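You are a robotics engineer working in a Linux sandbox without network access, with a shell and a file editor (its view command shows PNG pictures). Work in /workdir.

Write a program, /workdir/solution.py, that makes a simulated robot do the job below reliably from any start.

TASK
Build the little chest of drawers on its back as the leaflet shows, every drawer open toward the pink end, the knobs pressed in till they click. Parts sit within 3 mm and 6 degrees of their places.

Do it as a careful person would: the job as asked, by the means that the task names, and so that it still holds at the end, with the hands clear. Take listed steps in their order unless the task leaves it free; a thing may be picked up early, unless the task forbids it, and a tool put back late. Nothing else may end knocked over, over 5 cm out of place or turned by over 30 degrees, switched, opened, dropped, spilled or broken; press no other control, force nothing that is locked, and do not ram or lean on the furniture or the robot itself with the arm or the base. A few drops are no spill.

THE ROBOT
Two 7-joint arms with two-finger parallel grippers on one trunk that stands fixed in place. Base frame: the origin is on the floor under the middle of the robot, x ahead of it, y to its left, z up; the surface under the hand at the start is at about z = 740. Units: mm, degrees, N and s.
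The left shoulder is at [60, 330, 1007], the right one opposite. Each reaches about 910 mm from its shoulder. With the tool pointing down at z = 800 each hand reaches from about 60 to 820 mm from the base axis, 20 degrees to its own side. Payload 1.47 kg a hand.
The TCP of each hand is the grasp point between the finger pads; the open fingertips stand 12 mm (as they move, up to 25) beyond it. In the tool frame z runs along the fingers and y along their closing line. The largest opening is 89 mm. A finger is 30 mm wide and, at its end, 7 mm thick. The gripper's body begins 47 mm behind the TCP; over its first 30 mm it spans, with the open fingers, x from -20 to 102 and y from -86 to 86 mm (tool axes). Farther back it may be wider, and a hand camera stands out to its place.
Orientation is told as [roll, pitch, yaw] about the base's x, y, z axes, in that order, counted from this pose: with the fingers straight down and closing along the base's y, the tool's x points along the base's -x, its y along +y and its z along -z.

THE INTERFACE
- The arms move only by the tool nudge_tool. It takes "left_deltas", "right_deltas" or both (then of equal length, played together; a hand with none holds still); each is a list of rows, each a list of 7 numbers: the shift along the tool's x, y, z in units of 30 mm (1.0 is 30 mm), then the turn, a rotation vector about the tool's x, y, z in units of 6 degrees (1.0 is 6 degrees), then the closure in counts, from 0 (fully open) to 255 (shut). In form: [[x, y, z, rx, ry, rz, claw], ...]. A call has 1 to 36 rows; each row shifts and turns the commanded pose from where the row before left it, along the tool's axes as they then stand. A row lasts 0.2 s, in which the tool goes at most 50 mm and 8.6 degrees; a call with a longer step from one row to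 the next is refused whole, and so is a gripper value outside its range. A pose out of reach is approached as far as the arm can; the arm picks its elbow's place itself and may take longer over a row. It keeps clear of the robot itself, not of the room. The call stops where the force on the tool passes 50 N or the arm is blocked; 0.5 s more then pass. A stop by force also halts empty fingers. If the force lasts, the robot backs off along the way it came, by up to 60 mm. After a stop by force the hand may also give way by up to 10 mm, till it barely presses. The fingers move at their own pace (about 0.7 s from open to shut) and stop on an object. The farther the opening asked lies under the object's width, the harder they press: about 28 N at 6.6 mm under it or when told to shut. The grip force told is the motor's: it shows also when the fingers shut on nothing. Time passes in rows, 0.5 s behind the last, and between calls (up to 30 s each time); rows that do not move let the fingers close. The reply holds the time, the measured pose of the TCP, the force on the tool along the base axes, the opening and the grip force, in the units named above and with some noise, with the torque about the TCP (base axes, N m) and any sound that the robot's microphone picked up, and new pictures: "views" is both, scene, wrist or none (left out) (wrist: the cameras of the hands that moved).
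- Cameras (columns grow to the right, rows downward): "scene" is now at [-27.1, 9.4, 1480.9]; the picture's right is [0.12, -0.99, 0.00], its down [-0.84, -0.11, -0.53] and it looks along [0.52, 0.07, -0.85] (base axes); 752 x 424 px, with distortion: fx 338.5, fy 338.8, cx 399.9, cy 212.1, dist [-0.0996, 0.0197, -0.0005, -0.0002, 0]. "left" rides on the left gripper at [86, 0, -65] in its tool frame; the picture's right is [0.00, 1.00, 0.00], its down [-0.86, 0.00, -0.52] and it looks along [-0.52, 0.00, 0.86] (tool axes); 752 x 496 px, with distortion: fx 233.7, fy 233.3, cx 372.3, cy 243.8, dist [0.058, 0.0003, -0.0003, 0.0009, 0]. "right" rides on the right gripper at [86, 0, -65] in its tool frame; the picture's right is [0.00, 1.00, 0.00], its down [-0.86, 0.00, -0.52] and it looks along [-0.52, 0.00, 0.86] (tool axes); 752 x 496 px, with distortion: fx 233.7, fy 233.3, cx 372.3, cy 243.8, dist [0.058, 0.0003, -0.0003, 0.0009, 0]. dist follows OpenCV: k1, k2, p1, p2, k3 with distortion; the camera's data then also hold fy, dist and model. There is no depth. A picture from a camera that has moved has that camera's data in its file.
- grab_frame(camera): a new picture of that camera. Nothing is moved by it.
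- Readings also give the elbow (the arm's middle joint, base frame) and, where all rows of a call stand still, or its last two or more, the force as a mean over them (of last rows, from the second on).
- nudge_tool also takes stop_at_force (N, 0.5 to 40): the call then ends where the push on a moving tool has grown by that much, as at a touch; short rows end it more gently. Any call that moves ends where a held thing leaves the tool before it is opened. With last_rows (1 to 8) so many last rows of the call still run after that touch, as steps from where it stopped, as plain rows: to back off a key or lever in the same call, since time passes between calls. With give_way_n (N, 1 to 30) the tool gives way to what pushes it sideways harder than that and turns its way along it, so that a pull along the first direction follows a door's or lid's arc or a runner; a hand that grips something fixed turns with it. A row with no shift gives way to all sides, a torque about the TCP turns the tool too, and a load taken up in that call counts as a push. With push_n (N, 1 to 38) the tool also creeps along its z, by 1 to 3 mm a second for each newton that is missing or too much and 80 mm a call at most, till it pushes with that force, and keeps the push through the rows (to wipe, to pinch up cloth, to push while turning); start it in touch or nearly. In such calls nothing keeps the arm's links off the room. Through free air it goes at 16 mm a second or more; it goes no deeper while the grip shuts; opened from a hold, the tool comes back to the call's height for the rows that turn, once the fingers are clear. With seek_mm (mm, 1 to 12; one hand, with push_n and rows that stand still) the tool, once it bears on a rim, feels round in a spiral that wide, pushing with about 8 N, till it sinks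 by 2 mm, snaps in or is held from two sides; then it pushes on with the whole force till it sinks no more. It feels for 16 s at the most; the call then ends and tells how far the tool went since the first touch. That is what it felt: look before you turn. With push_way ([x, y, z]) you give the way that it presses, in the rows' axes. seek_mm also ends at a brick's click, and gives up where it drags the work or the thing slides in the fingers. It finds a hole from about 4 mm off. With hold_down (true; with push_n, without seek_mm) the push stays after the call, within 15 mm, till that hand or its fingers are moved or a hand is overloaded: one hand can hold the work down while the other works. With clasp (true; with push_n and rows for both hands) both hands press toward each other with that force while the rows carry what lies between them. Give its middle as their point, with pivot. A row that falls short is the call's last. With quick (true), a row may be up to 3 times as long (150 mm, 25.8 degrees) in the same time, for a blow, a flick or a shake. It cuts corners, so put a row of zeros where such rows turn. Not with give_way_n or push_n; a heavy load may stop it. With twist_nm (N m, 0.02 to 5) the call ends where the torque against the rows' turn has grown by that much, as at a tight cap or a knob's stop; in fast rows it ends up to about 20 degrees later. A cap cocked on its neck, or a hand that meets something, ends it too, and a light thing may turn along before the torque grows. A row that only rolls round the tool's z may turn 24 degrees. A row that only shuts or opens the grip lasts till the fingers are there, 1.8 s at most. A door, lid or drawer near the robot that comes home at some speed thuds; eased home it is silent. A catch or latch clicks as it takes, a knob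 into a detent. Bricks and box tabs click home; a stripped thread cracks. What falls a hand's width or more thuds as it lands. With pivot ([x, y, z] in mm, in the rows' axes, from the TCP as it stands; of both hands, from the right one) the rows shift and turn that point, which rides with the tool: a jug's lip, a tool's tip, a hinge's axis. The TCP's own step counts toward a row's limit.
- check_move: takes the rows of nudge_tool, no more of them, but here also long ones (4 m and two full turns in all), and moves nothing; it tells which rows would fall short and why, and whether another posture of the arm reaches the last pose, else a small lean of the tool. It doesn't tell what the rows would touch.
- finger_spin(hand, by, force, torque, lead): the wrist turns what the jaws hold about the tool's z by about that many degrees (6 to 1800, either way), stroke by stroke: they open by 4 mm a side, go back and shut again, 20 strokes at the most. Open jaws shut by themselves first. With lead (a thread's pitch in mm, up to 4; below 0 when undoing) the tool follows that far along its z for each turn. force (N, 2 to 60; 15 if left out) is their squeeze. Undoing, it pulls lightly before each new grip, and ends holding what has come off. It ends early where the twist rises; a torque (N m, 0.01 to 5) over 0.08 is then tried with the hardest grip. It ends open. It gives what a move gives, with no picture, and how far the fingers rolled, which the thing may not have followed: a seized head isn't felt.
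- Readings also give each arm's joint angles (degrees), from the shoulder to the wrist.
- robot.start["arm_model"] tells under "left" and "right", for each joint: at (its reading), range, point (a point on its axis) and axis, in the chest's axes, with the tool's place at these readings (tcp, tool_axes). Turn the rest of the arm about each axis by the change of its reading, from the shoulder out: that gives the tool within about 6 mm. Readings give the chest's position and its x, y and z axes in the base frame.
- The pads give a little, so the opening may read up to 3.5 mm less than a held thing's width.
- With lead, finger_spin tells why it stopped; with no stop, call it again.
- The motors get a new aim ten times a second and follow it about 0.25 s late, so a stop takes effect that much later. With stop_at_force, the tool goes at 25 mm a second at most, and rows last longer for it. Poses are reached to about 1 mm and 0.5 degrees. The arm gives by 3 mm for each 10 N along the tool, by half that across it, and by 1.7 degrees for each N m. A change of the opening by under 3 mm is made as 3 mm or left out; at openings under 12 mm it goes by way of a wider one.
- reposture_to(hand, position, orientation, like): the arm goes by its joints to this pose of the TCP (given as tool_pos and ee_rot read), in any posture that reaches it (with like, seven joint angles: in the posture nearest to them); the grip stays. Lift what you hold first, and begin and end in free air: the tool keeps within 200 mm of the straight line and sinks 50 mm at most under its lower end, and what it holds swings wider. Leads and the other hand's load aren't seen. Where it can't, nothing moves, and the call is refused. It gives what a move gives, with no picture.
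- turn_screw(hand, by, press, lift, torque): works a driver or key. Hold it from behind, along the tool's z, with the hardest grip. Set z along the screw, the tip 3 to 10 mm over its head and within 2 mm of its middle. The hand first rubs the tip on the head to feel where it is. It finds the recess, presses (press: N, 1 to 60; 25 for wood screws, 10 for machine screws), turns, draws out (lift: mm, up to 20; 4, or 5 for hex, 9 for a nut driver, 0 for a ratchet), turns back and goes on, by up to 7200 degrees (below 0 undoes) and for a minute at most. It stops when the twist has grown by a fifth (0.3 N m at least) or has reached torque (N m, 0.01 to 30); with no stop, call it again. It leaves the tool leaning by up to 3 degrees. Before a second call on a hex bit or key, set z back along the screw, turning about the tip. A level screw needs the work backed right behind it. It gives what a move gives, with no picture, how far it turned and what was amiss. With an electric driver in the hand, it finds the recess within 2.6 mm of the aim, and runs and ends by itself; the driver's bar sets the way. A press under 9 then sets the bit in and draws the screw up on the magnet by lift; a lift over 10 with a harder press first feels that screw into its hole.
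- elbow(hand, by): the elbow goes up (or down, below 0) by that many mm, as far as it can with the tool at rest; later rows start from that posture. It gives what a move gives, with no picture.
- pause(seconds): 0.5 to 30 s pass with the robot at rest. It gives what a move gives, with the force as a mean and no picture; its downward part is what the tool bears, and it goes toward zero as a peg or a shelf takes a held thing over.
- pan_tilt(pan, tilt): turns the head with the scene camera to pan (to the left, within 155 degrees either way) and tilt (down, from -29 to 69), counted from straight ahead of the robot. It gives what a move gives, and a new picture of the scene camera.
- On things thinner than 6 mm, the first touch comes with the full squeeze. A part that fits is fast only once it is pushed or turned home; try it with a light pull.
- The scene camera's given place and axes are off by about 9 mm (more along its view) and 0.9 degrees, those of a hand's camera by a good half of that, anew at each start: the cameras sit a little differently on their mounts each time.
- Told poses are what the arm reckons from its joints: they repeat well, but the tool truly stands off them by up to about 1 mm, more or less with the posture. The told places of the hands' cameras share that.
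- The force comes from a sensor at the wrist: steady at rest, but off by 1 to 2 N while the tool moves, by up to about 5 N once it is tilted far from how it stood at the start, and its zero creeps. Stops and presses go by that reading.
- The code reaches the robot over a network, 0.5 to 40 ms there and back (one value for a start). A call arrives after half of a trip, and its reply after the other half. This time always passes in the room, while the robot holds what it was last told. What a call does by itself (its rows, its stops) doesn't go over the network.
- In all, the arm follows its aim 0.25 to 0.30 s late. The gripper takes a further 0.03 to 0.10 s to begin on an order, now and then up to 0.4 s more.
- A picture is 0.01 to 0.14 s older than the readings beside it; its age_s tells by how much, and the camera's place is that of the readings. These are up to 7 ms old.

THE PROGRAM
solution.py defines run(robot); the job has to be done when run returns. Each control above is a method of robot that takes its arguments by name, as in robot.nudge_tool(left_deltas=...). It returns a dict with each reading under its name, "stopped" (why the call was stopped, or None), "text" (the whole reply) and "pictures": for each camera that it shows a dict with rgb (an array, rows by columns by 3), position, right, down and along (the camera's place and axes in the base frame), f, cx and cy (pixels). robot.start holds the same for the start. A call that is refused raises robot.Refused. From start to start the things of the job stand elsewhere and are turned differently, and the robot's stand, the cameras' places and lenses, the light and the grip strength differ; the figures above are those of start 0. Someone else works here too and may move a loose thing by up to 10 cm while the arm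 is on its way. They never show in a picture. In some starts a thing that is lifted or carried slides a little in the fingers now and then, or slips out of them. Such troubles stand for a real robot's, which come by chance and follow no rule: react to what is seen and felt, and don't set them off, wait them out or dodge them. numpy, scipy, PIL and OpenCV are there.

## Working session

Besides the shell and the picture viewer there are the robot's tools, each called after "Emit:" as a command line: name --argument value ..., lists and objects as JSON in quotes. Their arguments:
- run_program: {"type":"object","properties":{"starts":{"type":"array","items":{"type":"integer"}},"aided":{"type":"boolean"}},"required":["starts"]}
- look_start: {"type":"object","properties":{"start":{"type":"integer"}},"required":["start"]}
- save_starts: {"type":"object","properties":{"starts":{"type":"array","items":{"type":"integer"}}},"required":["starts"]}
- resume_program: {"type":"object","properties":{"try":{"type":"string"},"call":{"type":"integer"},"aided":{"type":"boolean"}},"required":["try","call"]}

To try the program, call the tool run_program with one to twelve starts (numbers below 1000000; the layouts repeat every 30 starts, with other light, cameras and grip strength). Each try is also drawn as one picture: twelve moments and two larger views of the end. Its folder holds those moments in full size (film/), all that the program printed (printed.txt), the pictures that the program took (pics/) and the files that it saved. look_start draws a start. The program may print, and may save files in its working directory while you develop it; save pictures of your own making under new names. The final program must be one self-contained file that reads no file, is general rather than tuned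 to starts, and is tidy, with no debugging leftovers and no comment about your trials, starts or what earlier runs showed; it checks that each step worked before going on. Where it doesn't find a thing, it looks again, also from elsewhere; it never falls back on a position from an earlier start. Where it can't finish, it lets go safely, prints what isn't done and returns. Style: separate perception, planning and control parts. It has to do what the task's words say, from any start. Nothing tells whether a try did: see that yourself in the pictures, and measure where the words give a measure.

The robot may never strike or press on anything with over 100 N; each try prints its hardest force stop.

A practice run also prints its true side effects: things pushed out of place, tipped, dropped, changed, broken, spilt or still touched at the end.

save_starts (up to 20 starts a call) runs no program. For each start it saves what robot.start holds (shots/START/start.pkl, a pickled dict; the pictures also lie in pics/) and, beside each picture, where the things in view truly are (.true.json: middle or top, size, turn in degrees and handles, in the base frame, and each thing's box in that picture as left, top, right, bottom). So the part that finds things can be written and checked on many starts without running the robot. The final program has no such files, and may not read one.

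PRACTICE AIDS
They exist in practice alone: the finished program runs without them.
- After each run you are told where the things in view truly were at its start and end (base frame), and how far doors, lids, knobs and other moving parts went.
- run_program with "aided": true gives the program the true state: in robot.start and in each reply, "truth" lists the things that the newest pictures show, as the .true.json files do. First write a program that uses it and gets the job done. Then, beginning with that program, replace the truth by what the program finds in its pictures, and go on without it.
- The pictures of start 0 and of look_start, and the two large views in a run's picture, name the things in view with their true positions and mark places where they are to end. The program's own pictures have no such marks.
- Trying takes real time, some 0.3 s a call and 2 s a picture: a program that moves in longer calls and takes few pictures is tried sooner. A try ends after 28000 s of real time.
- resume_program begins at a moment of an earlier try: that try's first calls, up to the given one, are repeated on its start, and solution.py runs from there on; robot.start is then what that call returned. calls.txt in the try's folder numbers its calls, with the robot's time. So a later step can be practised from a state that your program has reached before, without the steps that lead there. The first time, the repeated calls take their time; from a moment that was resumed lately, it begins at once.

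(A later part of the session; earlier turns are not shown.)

Emit:
run_program --starts '[184,185,186,187,188,189]'

```text
start 184: the program ran to its end; ended at 1188 s after 675 calls; force stops 0; side effects: none; picture: runs/074_start184/film.png
truly, at the start (base frame, mm): gold chest back middle [512.0, 169.0, 748.0], turned 99.0 degrees; blue chest sleeve middle [428.0, 375.0, 770.0], turned -110.0 degrees; two-slot divider middle [589.0, 350.0, 776.0], turned -90.0 degrees; one-slot divider middle [626.0, 350.0, 776.0], turned -90.0 degrees; one-slot divider middle [662.0, 350.0, 776.0], turned -90.0 degrees; pink little drawer middle [409.0, 2.0, 770.0], turned -100.0 degrees; pink little drawer middle [520.0, -1.0, 770.0], turned -86.0 degrees; white little drawer middle [435.0, -73.0, 770.0], turned -90.0 degrees; white little drawer middle [500.0, -92.0, 770.0], turned -92.0 degrees; teal little drawer middle [437.0, -179.0, 770.0], turned 31.0 degrees; teal little drawer middle [550.0, -193.0, 770.0], turned 26.0 degrees; drawer knob middle [612.0, -68.0, 747.0], turned 156.0 degrees; drawer knob middle [645.0, 91.0, 747.0], turned -95.0 degrees; drawer knob middle [709.0, -151.0, 747.0], turned 41.0 degrees; drawer knob middle [723.0, -108.0, 747.0], turned 106.0 degrees; drawer knob middle [695.0, -57.0, 747.0], turned -107.0 degrees
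truly, at the end (base frame, mm): gold chest back middle [516.0, 172.0, 748.0], turned 99.0 degrees; blue chest sleeve middle [517.0, 173.0, 773.0], turned -81.0 degrees; two-slot divider middle [517.0, 173.0, 773.0], turned -170.0 degrees; one-slot divider middle [495.0, 169.0, 773.0], turned -81.0 degrees; one-slot divider middle [538.0, 176.0, 773.0], turned 99.0 degrees; pink little drawer middle [555.0, 209.0, 773.0], turned 99.0 degrees; pink little drawer middle [564.0, 151.0, 773.0], turned 100.0 degrees; white little drawer middle [513.0, 203.0, 773.0], turned 99.0 degrees; white little drawer middle [521.0, 144.0, 773.0], turned 99.0 degrees; teal little drawer middle [479.0, 137.0, 773.0], turned 99.0 degrees; teal little drawer middle [469.0, 196.0, 773.0], turned 99.0 degrees; drawer knob middle [564.0, 151.0, 808.0], turned -84.0 degrees; drawer knob middle [479.0, 137.0, 808.0], turned -35.0 degrees; drawer knob middle [513.0, 203.0, 808.0], turned 162.0 degrees; drawer knob middle [555.0, 209.0, 808.0], turned -80.0 degrees; drawer knob middle [521.0, 144.0, 808.0], turned -100.0 degrees
truly, parts that move: brown postal box right front ear turns from 90 (shut) to 0 (open) degrees: 0 at the start, 0 to 0 on the way, 0 at the end
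The chest is built.

start 185: the program ran to its end; ended at 1144 s after 629 calls; force stops 0; side effects: none; picture: runs/074_start185/film.png
truly, at the start (base frame, mm): gold chest back middle [520.0, 100.0, 748.0], turned -107.0 degrees; blue chest sleeve middle [408.0, 307.0, 770.0], turned -73.0 degrees; two-slot divider middle [539.0, 300.0, 776.0], turned -90.0 degrees; one-slot divider middle [576.0, 300.0, 776.0], turned -90.0 degrees; one-slot divider middle [612.0, 300.0, 776.0], turned -90.0 degrees; pink little drawer middle [384.0, 11.0, 770.0], turned -122.0 degrees; pink little drawer middle [473.0, -39.0, 770.0], turned 79.0 degrees; white little drawer middle [310.0, -64.0, 770.0], turned 173.0 degrees; white little drawer middle [433.0, -122.0, 770.0], turned -90.0 degrees; teal little drawer middle [429.0, -268.0, 770.0], turned 175.0 degrees; teal little drawer middle [512.0, -181.0, 770.0], turned 119.0 degrees; drawer knob middle [531.0, -54.0, 747.0], turned 21.0 degrees; drawer knob middle [519.0, -262.0, 747.0], turned 19.0 degrees; drawer knob middle [636.0, -240.0, 747.0], turned 1.0 degrees; drawer knob middle [521.0, -120.0, 747.0], turned 50.0 degrees; drawer knob middle [661.0, -201.0, 747.0], turned 57.0 degrees
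truly, at the end (base frame, mm): gold chest back middle [521.0, 101.0, 748.0], turned -106.0 degrees; blue chest sleeve middle [522.0, 100.0, 773.0], turned -106.0 degrees; two-slot divider middle [522.0, 101.0, 773.0], turned -15.0 degrees; one-slot divider middle [501.0, 106.0, 773.0], turned -106.0 degrees; one-slot divider middle [542.0, 95.0, 773.0], turned -106.0 degrees; pink little drawer middle [571.0, 117.0, 773.0], turned 75.0 degrees; pink little drawer middle [555.0, 61.0, 773.0], turned 75.0 degrees; white little drawer middle [529.0, 130.0, 773.0], turned 74.0 degrees; white little drawer middle [514.0, 71.0, 773.0], turned 75.0 degrees; teal little drawer middle [489.0, 141.0, 773.0], turned 74.0 degrees; teal little drawer middle [472.0, 84.0, 773.0], turned 74.0 degrees; drawer knob middle [555.0, 61.0, 808.0], turned -99.0 degrees; drawer knob middle [472.0, 84.0, 808.0], turned 135.0 degrees; drawer knob middle [514.0, 71.0, 808.0], turned 122.0 degrees; drawer knob middle [571.0, 117.0, 808.0], turned -102.0 degrees; drawer knob middle [489.0, 141.0, 808.0], turned 147.0 degrees
Setback: the right arm was stopped on its way: stopped (right hand): the held thing left the tool; the commanded pose is now the measured one
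Setback: the left arm was stopped on its way: stopped (left hand): the held thing left the tool; the commanded pose is now the measured one
The chest is built.

start 186: the program ran to its end; ended at 1169 s after 669 calls; force stops 0; side effects: none; picture: runs/074_start186/film.png
truly, at the start (base frame, mm): gold chest back middle [495.0, 86.0, 748.0], turned -96.0 degrees; blue chest sleeve middle [378.0, 324.0, 770.0], turned 84.0 degrees; two-slot divider middle [539.0, 300.0, 776.0], turned -90.0 degrees; one-slot divider middle [576.0, 300.0, 776.0], turned -90.0 degrees; one-slot divider middle [612.0, 300.0, 776.0], turned -90.0 degrees; pink little drawer middle [309.0, 19.0, 770.0], turned -95.0 degrees; pink little drawer middle [456.0, -36.0, 770.0], turned -70.0 degrees; white little drawer middle [327.0, -85.0, 770.0], turned -17.0 degrees; white little drawer middle [459.0, -129.0, 770.0], turned 28.0 degrees; teal little drawer middle [350.0, -190.0, 770.0], turned 159.0 degrees; teal little drawer middle [492.0, -218.0, 770.0], turned -96.0 degrees; drawer knob middle [634.0, 169.0, 747.0], turned 82.0 degrees; drawer knob middle [613.0, 34.0, 747.0], turned 9.0 degrees; drawer knob middle [480.0, 197.0, 747.0], turned 120.0 degrees; drawer knob middle [544.0, -177.0, 747.0], turned 62.0 degrees; drawer knob middle [655.0, -204.0, 747.0], turned -153.0 degrees
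truly, at the end (base frame, mm): gold chest back middle [498.0, 88.0, 748.0], turned -97.0 degrees; blue chest sleeve middle [498.0, 88.0, 773.0], turned 83.0 degrees; two-slot divider middle [498.0, 88.0, 773.0], turned -7.0 degrees; one-slot divider middle [477.0, 90.0, 773.0], turned -97.0 degrees; one-slot divider middle [519.0, 85.0, 773.0], turned -97.0 degrees; pink little drawer middle [545.0, 111.0, 773.0], turned 83.0 degrees; pink little drawer middle [537.0, 54.0, 773.0], turned 83.0 degrees; white little drawer middle [495.0, 58.0, 773.0], turned 83.0 degrees; white little drawer middle [502.0, 118.0, 773.0], turned 83.0 degrees; teal little drawer middle [452.0, 63.0, 773.0], turned 83.0 degrees; teal little drawer middle [458.0, 123.0, 773.0], turned 84.0 degrees; drawer knob middle [545.0, 111.0, 808.0], turned -95.0 degrees; drawer knob middle [458.0, 123.0, 808.0], turned 177.0 degrees; drawer knob middle [537.0, 54.0, 808.0], turned -77.0 degrees; drawer knob middle [502.0, 118.0, 808.0], turned 145.0 degrees; drawer knob middle [452.0, 63.0, 808.0], turned 126.0 degrees
Setback: the white drawer is not where it was
Setback: the left hand was stopped: stopped in row 5 (left hand): the held thing left the tool; the commanded pose is now the measured one
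The chest is built.

start 187: the program ran to its end; ended at 1052 s after 597 calls; force stops 0; side effects: none; picture: runs/074_start187/film.png
truly, at the start (base frame, mm): gold chest back middle [359.0, 232.0, 748.0], turned -155.0 degrees; blue chest sleeve middle [356.0, 448.0, 770.0], turned -75.0 degrees; two-slot divider middle [489.0, 400.0, 776.0], turned -90.0 degrees; one-slot divider middle [526.0, 400.0, 776.0], turned -90.0 degrees; one-slot divider middle [562.0, 400.0, 776.0], turned -90.0 degrees; pink little drawer middle [291.0, 54.0, 770.0], turned -137.0 degrees; pink little drawer middle [421.0, 80.0, 770.0], turned -64.0 degrees; white little drawer middle [301.0, -32.0, 770.0], turned -80.0 degrees; white little drawer middle [456.0, -15.0, 770.0], turned 121.0 degrees; teal little drawer middle [417.0, -166.0, 770.0], turned -19.0 degrees; teal little drawer middle [462.0, -98.0, 770.0], turned 179.0 degrees; drawer knob middle [589.0, 100.0, 747.0], turned -43.0 degrees; drawer knob middle [693.0, -57.0, 747.0], turned -100.0 degrees; drawer knob middle [389.0, -70.0, 747.0], turned 6.0 degrees; drawer knob middle [515.0, -53.0, 747.0], turned -5.0 degrees; drawer knob middle [510.0, 192.0, 747.0], turned 33.0 degrees
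truly, at the end (base frame, mm): gold chest back middle [362.0, 230.0, 748.0], turned -155.0 degrees; blue chest sleeve middle [363.0, 230.0, 773.0], turned -154.0 degrees; two-slot divider middle [363.0, 230.0, 773.0], turned -64.0 degrees; one-slot divider middle [353.0, 250.0, 773.0], turned 26.0 degrees; one-slot divider middle [372.0, 211.0, 773.0], turned -154.0 degrees; pink little drawer middle [408.0, 204.0, 773.0], turned 26.0 degrees; pink little drawer middle [354.0, 178.0, 773.0], turned 26.0 degrees; white little drawer middle [336.0, 216.0, 773.0], turned 26.0 degrees; white little drawer middle [390.0, 243.0, 773.0], turned 26.0 degrees; teal little drawer middle [317.0, 256.0, 773.0], turned 26.0 degrees; teal little drawer middle [370.0, 282.0, 773.0], turned 26.0 degrees; drawer knob middle [354.0, 178.0, 808.0], turned -52.0 degrees; drawer knob middle [317.0, 256.0, 808.0], turned -174.0 degrees; drawer knob middle [370.0, 282.0, 808.0], turned -153.0 degrees; drawer knob middle [390.0, 243.0, 808.0], turned -49.0 degrees; drawer knob middle [408.0, 204.0, 808.0], turned -79.0 degrees
Setback: the pink drawer is not where it was
The chest is built.

start 188: the program ran to its end; ended at 1015 s after 592 calls; force stops 0; side effects: none; picture: runs/074_start188/film.png
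truly, at the start (base frame, mm): gold chest back middle [653.0, 141.0, 748.0], turned -92.0 degrees; blue chest sleeve middle [495.0, 329.0, 770.0], turned 29.0 degrees; two-slot divider middle [639.0, 300.0, 776.0], turned -90.0 degrees; one-slot divider middle [676.0, 300.0, 776.0], turned -90.0 degrees; one-slot divider middle [712.0, 300.0, 776.0], turned -90.0 degrees; pink little drawer middle [405.0, 40.0, 770.0], turned -96.0 degrees; pink little drawer middle [520.0, 48.0, 770.0], turned -98.0 degrees; white little drawer middle [462.0, -61.0, 770.0], turned -127.0 degrees; white little drawer middle [601.0, -130.0, 770.0], turned 29.0 degrees; teal little drawer middle [496.0, -265.0, 770.0], turned -86.0 degrees; teal little drawer middle [453.0, -183.0, 770.0], turned -93.0 degrees; drawer knob middle [764.0, -268.0, 747.0], turned 49.0 degrees; drawer knob middle [828.0, -207.0, 747.0], turned 165.0 degrees; drawer knob middle [742.0, -103.0, 747.0], turned -173.0 degrees; drawer knob middle [741.0, -58.0, 747.0], turned 174.0 degrees; drawer knob middle [719.0, 29.0, 747.0], turned 99.0 degrees
truly, at the end (base frame, mm): gold chest back middle [655.0, 140.0, 748.0], turned -92.0 degrees; blue chest sleeve middle [655.0, 140.0, 773.0], turned 88.0 degrees; two-slot divider middle [655.0, 140.0, 773.0], turned 178.0 degrees; one-slot divider middle [677.0, 140.0, 773.0], turned 89.0 degrees; one-slot divider middle [634.0, 141.0, 773.0], turned 88.0 degrees; pink little drawer middle [699.0, 169.0, 773.0], turned 88.0 degrees; pink little drawer middle [698.0, 110.0, 773.0], turned 88.0 degrees; white little drawer middle [654.0, 110.0, 773.0], turned 89.0 degrees; white little drawer middle [656.0, 171.0, 773.0], turned 88.0 degrees; teal little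 drawer middle [614.0, 171.0, 773.0], turned 89.0 degrees; teal little drawer middle [612.0, 113.0, 773.0], turned 89.0 degrees; drawer knob middle [699.0, 169.0, 808.0], turned -92.0 degrees; drawer knob middle [612.0, 113.0, 808.0], turned -108.0 degrees; drawer knob middle [654.0, 110.0, 808.0], turned -110.0 degrees; drawer knob middle [698.0, 110.0, 808.0], turned -99.0 degrees; drawer knob middle [614.0, 171.0, 808.0], turned 152.0 degrees
The chest is built.

start 189: the program ran to its end; ended at 1385 s after 887 calls; force stops 0; side effects: none; picture: runs/074_start189/film.png
truly, at the start (base frame, mm): gold chest back middle [552.0, 86.0, 748.0], turned -81.0 degrees; blue chest sleeve middle [499.0, 334.0, 770.0], turned 31.0 degrees; two-slot divider middle [639.0, 300.0, 776.0], turned -90.0 degrees; one-slot divider middle [676.0, 300.0, 776.0], turned -90.0 degrees; one-slot divider middle [712.0, 300.0, 776.0], turned -90.0 degrees; pink little drawer middle [390.0, -68.0, 770.0], turned 67.0 degrees; pink little drawer middle [517.0, -40.0, 770.0], turned -92.0 degrees; white little drawer middle [462.0, -130.0, 770.0], turned -71.0 degrees; white little drawer middle [543.0, -129.0, 770.0], turned -51.0 degrees; teal little drawer middle [469.0, -231.0, 770.0], turned -108.0 degrees; teal little drawer middle [582.0, -220.0, 770.0], turned 57.0 degrees; drawer knob middle [655.0, 200.0, 747.0], turned -154.0 degrees; drawer knob middle [625.0, -88.0, 747.0], turned 130.0 degrees; drawer knob middle [617.0, -36.0, 747.0], turned -58.0 degrees; drawer knob middle [784.0, -193.0, 747.0], turned 157.0 degrees; drawer knob middle [600.0, -282.0, 747.0], turned 155.0 degrees
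truly, at the end (base frame, mm): gold chest back middle [568.0, 65.0, 748.0], turned -76.0 degrees; blue chest sleeve middle [569.0, 65.0, 773.0], turned 104.0 degrees; two-slot divider middle [506.0, 201.0, 741.0], turned 0.0 degrees; one-slot divider middle [565.0, 63.0, 773.0], turned 12.0 degrees; one-slot divider middle [712.0, 300.0, 776.0], turned -90.0 degrees; pink little drawer middle [390.0, -68.0, 770.0], turned 67.0 degrees; pink little drawer middle [518.0, -44.0, 770.0], turned -92.0 degrees; white little drawer middle [462.0, -130.0, 770.0], turned -71.0 degrees; white little drawer middle [543.0, -129.0, 770.0], turned -51.0 degrees; teal little drawer middle [469.0, -231.0, 770.0], turned -108.0 degrees; teal little drawer middle [582.0, -220.0, 770.0], turned 57.0 degrees; drawer knob middle [655.0, 200.0, 747.0], turned -154.0 degrees; drawer knob middle [625.0, -88.0, 747.0], turned 130.0 degrees; drawer knob middle [617.0, -36.0, 747.0], turned -58.0 degrees; drawer knob middle [784.0, -193.0, 747.0], turned 157.0 degrees; drawer knob middle [600.0, -282.0, 747.0], turned 155.0 degrees
Setback: the sleeve is not where it was
Setback: the cross divider does not go in
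Setback: the cross divider is held upside down
Setback: the cross divider does not go in
Setback: the fingers shut to 53.3 mm on the cross divider
Setback: the cross divider does not go in
Setback: the cross divider is held upside down
Setback: the cross divider does not go in
Setback: the cross divider is held upside down
Setback: the cross divider does not go in
Not built in: pink drawer, pink drawer, teal drawer, teal drawer, white drawer, white drawer, cross divider, cross divider, knob, knob, knob, knob, knob, knob.
```

View /workdir/runs/074_start189/film.png

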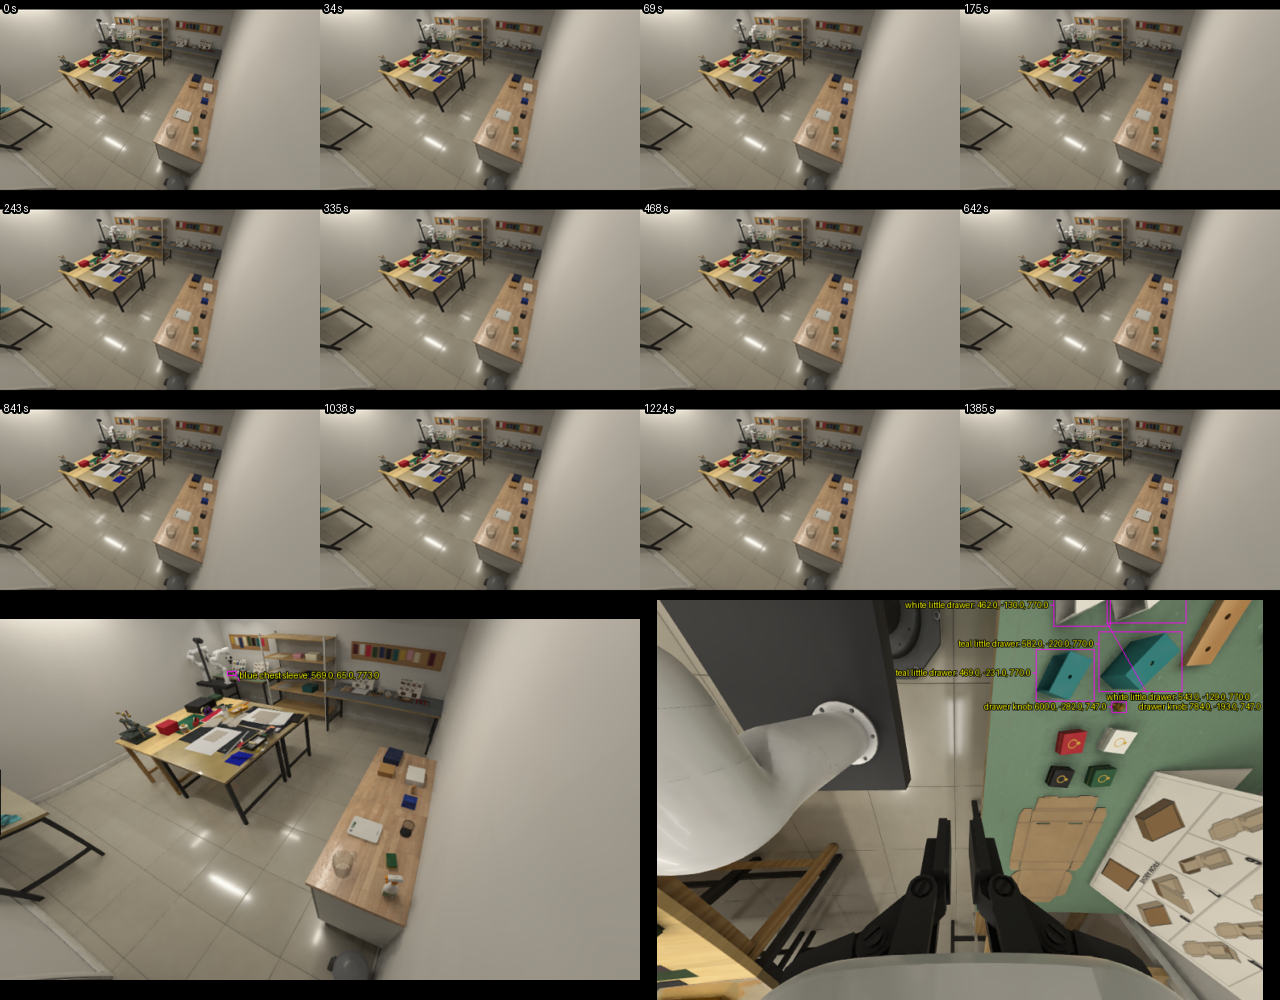

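```bash
cd /workdir && ls runs/074_start189 | head && ls runs/074_start189/pics | wc -l && cut -c1-220 runs/074_start189/calls.txt | sed -n 1,200p; ls src dev
```

```text
calls.txt
film
film.png
pics
printed.txt
solution.py
552
1 1.9 s reposture_to
2 3.4 s reposture_to
3 5.7 s reposture_to
4 7.4 s reposture_to
5 8.2 s nudge_tool
6 11.0 s reposture_to
7 13.7 s reposture_to
8 14.5 s nudge_tool
9 17.3 s reposture_to
10 20.0 s reposture_to
11 21.9 s reposture_to
12 22.7 s nudge_tool
13 26.6 s reposture_to
14 29.2 s reposture_to
15 29.9 s nudge_tool
16 31.4 s reposture_to
17 32.1 s nudge_tool
18 34.4 s reposture_to
19 36.5 s reposture_to
20 37.3 s nudge_tool
21 39.9 s reposture_to
22 40.7 s nudge_tool
23 42.0 s reposture_to
24 42.8 s nudge_tool
25 44.8 s reposture_to
26 46.6 s reposture_to
27 48.4 s reposture_to
28 50.2 s reposture_to
29 52.0 s reposture_to
30 52.7 s nudge_tool
31 54.5 s reposture_to
32 55.3 s nudge_tool
33 57.5 s reposture_to
34 58.2 s nudge_tool
35 60.6 s reposture_to
36 62.8 s reposture_to
37 63.6 s nudge_tool
38 66.3 s reposture_to
39 67.1 s nudge_tool
40 69.5 s reposture_to
41 70.2 s nudge_tool
42 100.0 s reposture_to
43 102.4 s reposture_to
44 104.5 s reposture_to
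45 106.5 s reposture_to
46 107.7 s nudge_tool
47 108.5 s nudge_tool
48 110.0 s nudge_tool
49 110.8 s nudge_tool
50 113.0 s reposture_to
51 114.4 s nudge_tool
52 115.2 s nudge_tool
53 117.5 s reposture_to
54 118.2 s nudge_tool
55 121.1 s reposture_to
56 123.8 s reposture_to
57 124.5 s nudge_tool
58 134.8 s reposture_to
59 137.3 s reposture_to
60 139.7 s reposture_to
61 140.5 s nudge_tool
62 150.3 s reposture_to
63 152.4 s reposture_to
64 154.0 s nudge_tool
65 154.8 s nudge_tool
66 156.1 s nudge_tool
67 156.8 s nudge_tool
68 157.8 s nudge_tool
69 160.3 s nudge_tool
70 161.5 s nudge_tool
71 163.1 s nudge_tool
72 164.4 s nudge_tool
73 167.1 s reposture_to
74 167.9 s nudge_tool
75 174.6 s nudge_tool
76 175.4 s nudge_tool
77 181.3 s nudge_tool
78 183.0 s nudge_tool
79 184.0 s nudge_tool
80 185.4 s nudge_tool
81 186.3 s nudge_tool
82 187.7 s nudge_tool
83 188.7 s nudge_tool
84 189.5 s nudge_tool
85 192.8 s reposture_to
86 194.2 s nudge_tool
87 194.9 s nudge_tool
88 197.4 s reposture_to
89 199.7 s reposture_to
90 200.4 s nudge_tool
91 206.5 s reposture_to
92 207.9 s nudge_tool
93 208.6 s nudge_tool
94 210.7 s nudge_tool
95 212.3 s nudge_tool
96 213.1 s nudge_tool
97 215.3 s nudge_tool
98 216.2 s nudge_tool
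99 217.8 s nudge_tool
100 219.2 s nudge_tool
101 221.2 s reposture_to
102 223.2 s reposture_to
103 223.9 s nudge_tool
104 226.6 s reposture_to
105 227.3 s nudge_tool
106 228.1 s nudge_tool
107 230.3 s nudge_tool
108 231.1 s nudge_tool
109 231.9 s nudge_tool
110 233.4 s nudge_tool
111 235.2 s nudge_tool
112 239.3 s nudge_tool
113 240.7 s nudge_tool
114 242.1 s nudge_tool
115 243.5 s nudge_tool
116 244.4 s nudge_tool
117 245.2 s nudge_tool
118 247.7 s reposture_to
119 249.4 s reposture_to
120 250.7 s nudge_tool
121 251.5 s nudge_tool
122 253.9 s reposture_to
123 256.2 s reposture_to
124 257.0 s nudge_tool
125 260.9 s reposture_to
126 262.3 s nudge_tool
127 263.1 s nudge_tool
128 264.3 s nudge_tool
129 265.1 s nudge_tool
130 265.9 s nudge_tool
131 268.1 s nudge_tool
132 269.3 s nudge_tool
133 270.9 s nudge_tool
134 272.4 s nudge_tool
135 273.9 s reposture_to
136 274.6 s nudge_tool
137 278.0 s reposture_to
138 279.9 s reposture_to
139 281.8 s reposture_to
140 282.6 s nudge_tool
141 283.4 s nudge_tool
142 285.6 s nudge_tool
143 286.4 s nudge_tool
144 287.2 s nudge_tool
145 288.8 s nudge_tool
146 290.2 s nudge_tool
147 291.2 s nudge_tool
148 292.0 s nudge_tool
149 292.8 s nudge_tool
150 294.4 s nudge_tool
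151 296.1 s nudge_tool
152 297.1 s nudge_tool
153 297.8 s nudge_tool
154 298.6 s nudge_tool
155 300.3 s nudge_tool
156 301.9 s nudge_tool
157 302.9 s nudge_tool
158 303.6 s nudge_tool
159 304.4 s nudge_tool
160 305.9 s nudge_tool
161 307.2 s nudge_tool
162 308.1 s nudge_tool
163 308.9 s nudge_tool
164 309.7 s nudge_tool
165 311.2 s nudge_tool
166 312.7 s nudge_tool
167 313.7 s nudge_tool
168 314.5 s nudge_tool
169 315.3 s nudge_tool
170 316.8 s nudge_tool
171 318.3 s nudge_tool
172 319.3 s nudge_tool
173 320.1 s nudge_tool
174 320.9 s nudge_tool
175 322.3 s nudge_tool
176 323.9 s nudge_tool
177 324.9 s nudge_tool
178 325.6 s nudge_tool
179 326.4 s nudge_tool
180 327.9 s nudge_tool
181 329.2 s nudge_tool
182 330.2 s nudge_tool
183 331.0 s nudge_tool
184 331.8 s nudge_tool
185 333.3 s nudge_tool
186 335.1 s nudge_tool
187 336.1 s nudge_tool
188 336.9 s nudge_tool
189 337.7 s nudge_tool
190 339.2 s nudge_tool
191 340.7 s nudge_tool
192 341.7 s nudge_tool
193 342.4 s nudge_tool
194 343.2 s nudge_tool
195 344.8 s nudge_tool
196 346.4 s nudge_tool
197 347.4 s nudge_tool
198 348.1 s nudge_tool
199 348.9 s nudge_tool
200 350.4 s nudge_tool
dev:
a1.py
a2.py
a3.py
base.py
brittle.py
c1.py
cov.py
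cov2.py
cov3.py
divstat.py
edit.py
ends.py
final_candidate_1.py
g1.py
hdr.py
hops.sh
k15.py
k16.py
k174.pkl
last_dev_solution.py
lg.sh
m1.py
m2.py
m3.py
m4.py
m5.py
mk.sh
p1.py
p2.py
p3.py
p4.py
p5.py
p6.py
p7.py
p8.py
pv.py
raw.py
solution_11of12.py
solution_12of12.py
solution_final_a.py
solution_final_b.py
src_final_a
sum.sh
sv.py
t1.py
t2.py
t3.py
t4.py
t5.py
t6.py
tmp_t1.py
vt.py
x1.py
x2.py
x_common.py
x_log.py
x_nohead.py
x_r164.py
x_r174.py
x_r179.py
x_resume.py
x_stop.py
x_survey_only.py
xe.py
xi.py
xkin.py
xlib.py
xs.py
zoomat.py

src:
00_head.py
10_geometry.py
20_models.py
25_world.py
30_pictures.py
35_room.py
40_parts.py
42_fallen.py
45_tracking.py
50_motion_planning.py
60_move_planning.py
70_control.py
80_job.py
85_fitter.py
90_job.py
```

```bash
cd /workdir && ls runs/074_start189/pics | grep png | tr '\n' ' ' | cut -c1-2500; cat dev/raw.py; cat dev/zoomat.py; wc -l src/*
```

```text
000_left.png 000_right.png 000_scene.png 006_left.png 010_left.png 015_right.png 020_left.png 022_left.png 026_left.png 029_left.png 031_left.png 039_right.png 041_right.png 044_right.png 048_right.png 050_right.png 053_right.png 061_left.png 067_left.png 069_left.png 073_left.png 078_left.png 083_left.png 085_left.png 093_left.png 096_left.png 105_left.png 109_left.png 112_left.png 116_left.png 118_left.png 129_left.png 130_right.png 133_left.png 134_right.png 143_left.png 147_left.png 150_left.png 154_left.png 156_left.png 168_left.png 169_right.png 172_left.png 173_right.png 177_left.png 178_right.png 182_left.png 183_right.png 188_left.png 189_right.png 193_left.png 194_right.png 198_left.png 199_right.png 204_left.png 205_right.png 209_left.png 210_right.png 214_left.png 215_right.png 220_left.png 221_right.png 225_left.png 226_right.png 230_left.png 231_right.png 235_left.png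 237_right.png 241_left.png 242_right.png 246_left.png 247_right.png 251_left.png 252_right.png 269_left.png 272_left.png 273_right.png 279_right.png 280_left.png 284_right.png 287_right.png 288_left.png 294_left.png 295_right.png 308_left.png 309_right.png 319_left.png 322_left.png 323_right.png 329_right.png 330_left.png 343_right.png 344_left.png 346_right.png 347_left.png 352_right.png 353_left.png 357_right.png 358_left.png 362_right.png 363_left.png 367_right.png 368_left.png 372_right.png 374_left.png 378_right.png 379_left.png 383_right.png 384_left.png 388_right.png 389_left.png 393_right.png 394_left.png 398_right.png 400_left.png 404_right.png 405_left.png 409_right.png 410_left.png 414_right.png 415_left.png 419_right.png 420_left.png 424_right.png 425_left.png 444_right.png 447_right.png 448_left.png 461_right.png 464_right.png 465_left.png 471_left.png 472_right.png 479_left.png 482_left.png 483_right.png 489_right.png 490_left.png 499_right.png 500_left.png 502_right.png 503_left.png 508_right.png 509_left.png 513_right.png 514_left.png 518_right.png 519_left.png 523_right.png 524_left.png 528_right.png 529_left.png 533_right.png 534_left.png 538_right.png 539_left.png 544_right.png 545_left.png 549_right.png 550_left.png 554_right.png 555_left.png 559_right.png 560_left.png 564_right.png 565_left.png 569_right.png 570_left.png 574_right.png 575_left.png 579_right.png 580_left.png 595_right.png 598_right.png 599_left.png 605_left.png 606_right.png 610_left.png 614_left.png 615_right.png 621_right.png 622_left.png 630_right.png 631_left.png 645_right.png 649_right.p
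import sys,glob,numpy as np,cv2
run,ids=sys.argv[1],sys.argv[2].split(',');k=float(sys.argv[3]);b=[int(x) for x in sys.argv[4].split(',')] if len(sys.argv)>4 else [0,0,752,496];n=int(sys.argv[5]) if len(sys.argv)>5 else 2
R=[]
for i in ids:
    im=cv2.imread(glob.glob(f'/workdir/runs/{run}/pics/{int(i):03d}_*.png')[0])[b[1]:b[3],b[0]:b[2]]
    im=cv2.resize(im,None,fx=k,fy=k,interpolation=cv2.INTER_CUBIC);cv2.putText(im,i,(5,22),0,0.7,(0,0,255),2);R.append(im)
while len(R)%n: R.append(R[0]*0)
cv2.imwrite('/workdir/v/a.png',np.vstack([np.hstack(R[i:i+n]) for i in range(0,len(R),n)]))
# zoomat.py run ids x,y,z half k ncols
exec(open('/workdir/dev/base.py').read())
run,ids=sys.argv[1],sys.argv[2].split(',');pt=np.array([[float(v) for v in sys.argv[3].split(',')]]);h=int(sys.argv[4]);k=int(sys.argv[5]);n=int(sys.argv[6]);R=[]
for i in ids:
    f=glob.glob(f'runs/{run}/pics/{int(i):03d}_*.png')[0][:-4];p=Picture(vt.load(f),Camera());u=p.project(pt)[0]
    im=cv2.getRectSubPix(p.rgb,(2*h,2*h),(float(u[0]),float(u[1])));im=cv2.resize(im,None,fx=k,fy=k,interpolation=cv2.INTER_CUBIC);im=(255*(im/255.)**.75).astype(np.uint8);cv2.putText(im,i,(5,22),0,0.7,(255,0,0),2);R.append(im)
while len(R)%n: R.append(R[0]*0)
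vt.save('v/a.png',np.vstack([np.hstack(R[i:i+n]) for i in range(0,len(R),n)]))
    17 src/00_head.py
   156 src/10_geometry.py
   250 src/20_models.py
   106 src/25_world.py
   251 src/30_pictures.py
   104 src/35_room.py
   213 src/40_parts.py
   125 src/42_fallen.py
   347 src/45_tracking.py
   183 src/50_motion_planning.py
   516 src/60_move_planning.py
   185 src/70_control.py
   185 src/80_job.py
   334 src/85_fitter.py
   111 src/90_job.py
  3083 total
```

```bash
cd /workdir && cat src/85_fitter.py
```

```text
# ======================================================================================
# Control: taking parts and building them in
# ======================================================================================


def spiral(count, pitch):
    """Offsets on the table's plane that start at zero and spread out evenly."""
    return [turn(z=137.5 * k)[:3, 0] * pitch * math.sqrt(max(k - 1, 0)) for k in range(count)]


class Fitter:
    """Carries out a move, and checks each step of it."""

    def __init__(self, scout):
        self.scout, self.rig, self.world, self.tracker = scout, scout.rig, scout.world, scout.tracker

    def _find_again(self, thing, picture):
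        """Refines the pose of the thing about to be taken; a move planned for another pose is given up."""
        if thing.kind == "knob" and not self.tracker.in_view(thing, picture):
            return
        before = thing.pose
        found = self.tracker.follow(thing, [picture])
        distance, angle = gap(before, thing.pose)
        if not found or distance > 8 or angle > 20:
            thing.lost = True
            raise Failed(f"the {thing} is not where it was")

    @staticmethod
    def _shut_on(hand, thing, grip):
        hand.set_opening(grip.width - 7)
        if abs(hand.opening - grip.width + 1) > 3.5 or hand.opening < 0.8:
            raise Failed(f"the fingers shut to {hand.opening:.1f} mm on the {thing}")
        hand.hold(thing, centred(inverse(hand.tool) @ thing.pose, inverse(grip.tool)))

    def take(self, move):
        thing, hand, grip = move.thing, move.hand, move.grip
        self.scout.travel(hand, backed(thing.pose @ grip.tool, HOVER), [thing.pose @ grip.tool])
        hand.set_opening(grip.opening)
        self._find_again(thing, hand.look())
        clear = min(fingertip(grip.width) + 8 - apply(inverse(grip.tool), thing.shape.skin)[:, 2].min(), HOVER - 5)
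        hand.go(backed(thing.pose @ grip.tool, clear), step=12)
        self._find_again(thing, hand.look())
        tool = thing.pose @ grip.tool
        hand.go(backed(tool, clear - 3))
        try:
            if hand.move(tool, step=3, stop_at_force=4) and (inverse(tool) @ hand.tool)[2, 3] < -2:
                raise Failed(f"the fingers met something on their way round the {thing}")
            if grip.bears:
                hand.go(backed(tool, -4), step=2)
            self._shut_on(hand, thing, grip)
        except Failed:
            thing.missed.append(grip)
            thing.lost = True
            hand.set_opening(grip.opening)
            hand.move(backed(hand.aim, clear), step=8)
            raise
        thing.missed = []
        hand.go(raised(hand.aim, 25), step=5)
        hand.go(raised(hand.aim, 90))
        self._check_hold(move)

    @staticmethod
    def _holds(move):
        return move.hand.opening > max(move.grip.width - 5, 0.8)

    def _check_hold(self, move):
        if not self._holds(move):
            move.hand.load, move.thing.lost = None, True
            raise Failed(f"the {move.thing} slipped out")

    def _measure_hold(self, move):
        """Sees how the part sits between the pads. Gives the pictures, the holding hand's first."""
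        hand = move.hand
        pictures = [hand.look()] + ([self.scout.motion.other(hand).look()] if move.watched else [])
        self._check_hold(move)
        if move.watched and move.action == "build in":
            self._follow_chest(pictures[:1])
            self.tracker.align(pictures[1])
        hand.hold(move.thing, inverse(pictures[0].tool) @ self.tracker.held_pose(move.thing, pictures, hand.opening))
        return pictures

    @staticmethod
    def _let_go(hand, grip):
        hand.set_opening(grip.width + 9)
        hand.load = None

    def set_down(self, move):
        thing, hand = move.thing, move.hand
        tool = move.spot @ move.grip.tool
        self.scout.travel(hand, raised(tool, 35), [tool])
        if not move.grip.bears:
            self._measure_hold(move)
            tool = move.spot @ inverse(hand.grip)
            hand.go(raised(tool, 33))
        hand.move(raised(tool, 6), step=5, stop_at_force=5)
        hand.move(raised(tool, -2), step=1.5, stop_at_force=3)
        self._check_hold(move)
        self._let_go(hand, move.grip)
        thing.pose, thing.missed = move.spot, []
        hand.go(backed(hand.aim, 25), step=8)
        hand.go(raised(hand.aim, HOVER))
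        thing.lost = thing.skin[:, 2].min() > TABLE + 1 or not self.tracker.follow(thing, [hand.look()])
        thing.troubles += 1

    def leave_below(self, move):
        """Brings the held part well over the table, lowers it until something bears it, and lets go of it there."""
        hand, (x0, x1, y0, y1) = move.hand, self.world.extent
        point = move.thing.middle[:2]
        hand.go(shift(*(np.clip(point, (x0 + 100, y0 + 100), (x1, y1 - 100)) - point)) @ hand.aim, step=15)
        hand.move(raised(hand.aim, TABLE - hand.aim[2, 3]), step=3, stop_at_force=3)
        self._let_go(hand, move.grip)
        hand.go(raised(hand.aim, 2 * HOVER), step=10)

    def drag(self, move):
        """Sets the fingertips on or behind the part and takes it along. It is then looked for anew."""
        thing, hand = move.thing, move.hand
        tool, way = thing.pose @ move.grip.tool, move.spot @ inverse(thing.pose)
        thing.shoves.append(tool)
        hand.set_opening(move.grip.opening)
        self.scout.travel(hand, raised(tool, HOVER), [way @ tool])
        hand.go(raised(tool, 25), step=10)
        if move.grip.bears:
            hand.move(raised(tool, -4), step=1.5, stop_at_force=2)
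            hand.press(8, rows=6, along=way[:3, 3])
        else:
            hand.move(tool, step=2, stop_at_force=3)
            hand.move(way @ raised(hand.aim, 0.5), step=4, stop_at_force=6)
        hand.go(raised(hand.aim, HOVER), step=15)
        thing.pose, thing.lost, thing.missed = move.spot, True, []
        thing.troubles += 1

    def hand_over(self, move):
        """Passes the part to the other hand; the move is then that hand's."""
        thing, giver, taker, second = move.thing, move.hand, self.scout.motion.other(move.hand), move.second
        self.scout.travel(giver, move.spot @ move.grip.tool, [backed(move.spot @ move.grip.tool, HOVER)])
        self._measure_hold(move)
        tool = thing.pose @ second.tool
        if self.scout.motion.room_aloft([backed(tool, HOVER), tool], second.opening, [thing]) < 12:
            raise Failed(f"the {thing} has turned in the fingers, and the {taker.side} hand has no room")
        taker.set_opening(second.opening + 4)
        self.scout.travel(taker, backed(tool, HOVER), [tool], alone=False)
        move.watched = move.grip.width < 10
        self._measure_hold(move)
        tool = thing.pose @ second.tool
        try:
            taker.go(backed(tool, 30), step=10)
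            if taker.move(tool, step=4, stop_at_force=4) and (inverse(tool) @ taker.tool)[2, 3] < -3:
                raise Failed(f"the {taker.side} hand met something on its way round the {thing}")
            self._shut_on(taker, thing, second)
        except Failed:
            thing.missed.append(second)
            taker.set_opening(second.opening + 4)
            taker.move(backed(taker.aim, HOVER), step=10)
            raise
        self._let_go(giver, move.grip)
        move.hand, move.grip, thing.missed = taker, second, []
        thing.troubles += 1
        giver.go(backed(giver.aim, HOVER), step=10)
        move.watched = second.width < 10
        self._measure_hold(move)

    def _follow_chest(self, pictures):
        if not self.tracker.follow_chest(pictures):
            self.world.base.lost = True
            raise Failed("the chest is not where it was")

    def _aim_at_seat(self, move):
        """Measures the held part and the chest in the same pictures. Gives the tool's pose with the part seated."""
        thing, hand, pictures = move.thing, move.hand, self._measure_hold(move)
        if move.watched and self.tracker.upside_down(thing, pictures[1]):
            hand.hold(thing, spun(hand.grip, thing.shape, 1))
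            move.grip = actual_grip(hand, move.grip)
            raise Failed(f"the {thing} is held upside down")
        self._follow_chest(pictures)
        return self.tracker.opening_for(thing, move.place, pictures[0]) @ inverse(hand.grip)

    def _line_up(self, move, tool, dodge):
        """Brings the part to just over the chest, in line with its seat. Gives the tool's pose with the part seated."""
        hand, entry = move.hand, ENTRY[move.thing.kind]
        hand.go(raised(tool, entry + (16 if move.thing.kind == "knob" else 5)), step=10, rest=1)
        tool = pose(dodge) @ hand.corrected(self._aim_at_seat(move))
        hand.go(raised(tool, entry + (4 if move.thing.kind == "knob" else 2)), step=6, rest=1)
        return tool

    def _lower(self, move, tool):
        """Lowers a part that has entered the chest, easing it past what it catches on. Tells whether it got in.

        A drawer goes only so far that it slides home when it is let go."""
        hand, short = move.hand, move.grip.short
        for k, dodge in enumerate(spiral(4 if move.thing.kind in DIVIDERS else 10, 0.6)[1:]):
            aim = pose(dodge) @ tool
            if k:
                hand.go(raised(aim, hand.height_over(tool) + 3))
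            if not hand.move(raised(aim, short + 4), step=3, stop_at_force=5):
                hand.move(raised(aim, short or -1.5), step=1.5, stop_at_force=6)
            self._check_hold(move)
            if hand.height_over(tool) < (0.55 * DEPTH if short else 4):
                return True
        return False

    def _slide_in(self, move, tool):
        """Lowers the part into its seat. Where it meets a rim, it is lifted and lined up anew, a little to one side."""
        hand, entry, jams = move.hand, ENTRY[move.thing.kind], 0
        doubt = (1.6, 0.6, 0) if move.thing.kind in DIVIDERS else (1, 1, 0)
        for dodge in spiral(16, 0.55):
            tool = self._line_up(move, tool, tool[:3, :3] @ (dodge * doubt))
            hand.move(raised(tool, entry - 4), step=1, stop_at_force=3)
            if hand.height_over(tool) < entry - 3:
                if self._lower(move, tool):
                    return
                jams += 1
            if jams > 3:
                break
        move.thing.missed.append(move.grip)
        raise Failed(f"the {move.thing} does not go in")

    def _click_in(self, move, tool):
        """Tries the knob's peg on its hole lightly, and presses it in once it sinks. Tells whether it clicked.

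        A touch on the drawer's front shows how high the knob sits in the fingers, which a picture can't."""
        thing, hand, entry = move.thing, move.hand, ENTRY["knob"]
        self.rig.sounds.clear()
        for along, aside, _ in spiral(18, 1.0):
            tool = self._line_up(move, tool, along * tool[:3, 2] + 0.45 * aside * tool[:3, 1])
            hand.move(raised(tool, -1), step=1, stop_at_force=3)
            self._check_hold(move)
            height = hand.height_over(tool)
            if height < 0.45 * entry:
                for force, options in ((15, dict(seek_mm=2)), (26, dict(rows=8))):
                    if not self.rig.clicked:
                        hand.press(force, **options)
                if self.rig.clicked or hand.height_over(tool) > -4:
                    return self.rig.clicked
                break
            lower = 0.6 * (height - entry)
            hand.hold(thing, inverse(hand.tool) @ raised(thing.pose, -lower))
            tool = raised(tool, lower)
        thing.missed.append(move.grip)
        raise Failed("the knob does not find its hole")

    def press_home(self, thing):
        """Presses on a built-in part with the shut fingertips. One that is then not at its height counts as lost."""
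        knob = thing.kind == "knob"
        aside = (0, 0) if knob else FITTING[thing.kind][0].tool[:2, 3]
        top = apply(self.world.seat(thing.place), (*aside, thing.shape.skin[:, 2].max()))
        hand, tool = self.scout.motion.toucher(top)
        self.scout.travel(hand, raised(tool, HOVER), [tool])
        hand.set_opening(0)
        hand.go(raised(tool, 10 if knob else 35), step=10)
        hand.move(raised(tool, -1), step=2, stop_at_force=4)
        self.rig.sounds.clear()
        hand.press(37 if knob else 12, rows=12)
        hand.press(2, rows=6)
        height = hand.height_over(tool)
        hand.go(raised(hand.aim, HOVER))
        if abs(height) > 2.2 and not (knob and self.rig.clicked):
            thing.place, thing.lost, thing.pose = None, True, raised(thing.pose, max(height, 0))
            raise Failed(f"the {thing} is not home")

    def _check_sleeve(self, pictures):
        """A sleeve that has just gone on the back counts as loose again if it rests on the rim."""
        sleeve = self.world.base
        if len(self.world.chest) == 2 and self.tracker.on_rim(sleeve, pictures):
            sleeve.place, sleeve.lost = None, True
            raise Failed("the sleeve rests on the back's rim")

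    def _check_seated(self, thing, pictures):
        height = self.tracker.height_over_seat(thing, pictures)
        if height is None and thing.kind in ("drawer", "knob"):
            thing.place, thing.lost = None, True
            raise Failed(f"the {thing} is not in its place")
        if height is None or height > 2:
            self.press_home(thing)

    def build_in(self, move):
        thing, hand = move.thing, move.hand
        tool = self.world.seat(move.place) @ move.grip.tool
        self.scout.travel(hand, raised(tool, ENTRY[thing.kind] + 40), [raised(tool, move.grip.short)])
        self._check_hold(move)
        move.watched = thing.kind in DIVIDERS and self.scout.watch(self.scout.motion.other(hand), thing)
        tool = self._aim_at_seat(move)
        clicked = self._click_in(move, tool) if thing.kind == "knob" else self._slide_in(move, tool)
        self._check_hold(move)
        self._let_go(hand, move.grip)
        thing.place, thing.pose = move.place, self.world.seat(move.place)
        hand.go(raised(hand.aim, 25), step=8)
        hand.go(raised(hand.aim, 45))
        if not clicked:
            picture = hand.look()
            self._check_sleeve([picture])
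            self.tracker.follow_chest([picture])
            self._check_seated(thing, [picture])
            if thing.kind == "knob":
                self.press_home(thing)

    def adopt(self, thing):
        """Counts a part that was found in a free place of the chest as built in, and presses it home."""
        place = self.world.place_reached(thing)
        if place is not None:
            thing.place, thing.pose = place, self.world.seat(place)
            self.press_home(thing)

    def inspect(self, *kinds):
        """Looks at the chest from two sides, and presses home the parts of these kinds that stand proud."""
        pictures = self.scout.close_views(self.world.base.middle, (80, -80), 170, 0.45)
        self._check_sleeve(pictures)
        self._follow_chest(pictures)
        for thing in self.world.chest:
            if thing.kind in kinds:
                self._check_seated(thing, pictures)

    def carry_out(self, move):
        """Takes the part, unless it is in the hand, and does the move. A grip that can't be got to counts as missed."""
        actions = {"build in": self.build_in, "set down": self.set_down, "hand over": self.hand_over, "drag": self.drag}
        try:
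            if move.hand.load is None and move.action != "drag":
                self.take(move)
            actions[move.action](move)
        except Refused:
            move.thing.missed.append(move.second or move.grip)
            raise

    def withdraw(self, move):
        """After a failure: sees whether the part is still held, and raises the hands that are low."""
        if move.hand.load is not None:
            move.hand.set_opening(move.grip.width - 7)
            if not self._holds(move):
                move.hand.load, move.thing.lost = None, True
        for hand in self.rig.hands:
            height = TABLE + 150 - hand.tool[2, 3]
            if height > 5:
                hand.move(raised(hand.aim, min(height, 20)), step=5)
                hand.move(raised(hand.aim, max(height - 20, 0)), step=15)
```

```bash
cd /workdir && python3 dev/raw.py 074_start189 105,109,112,116,118,129,130,133,134,143,147,150,154,156,168,169 0.55 0,0,752,496 4
```

```text
(no output)
```

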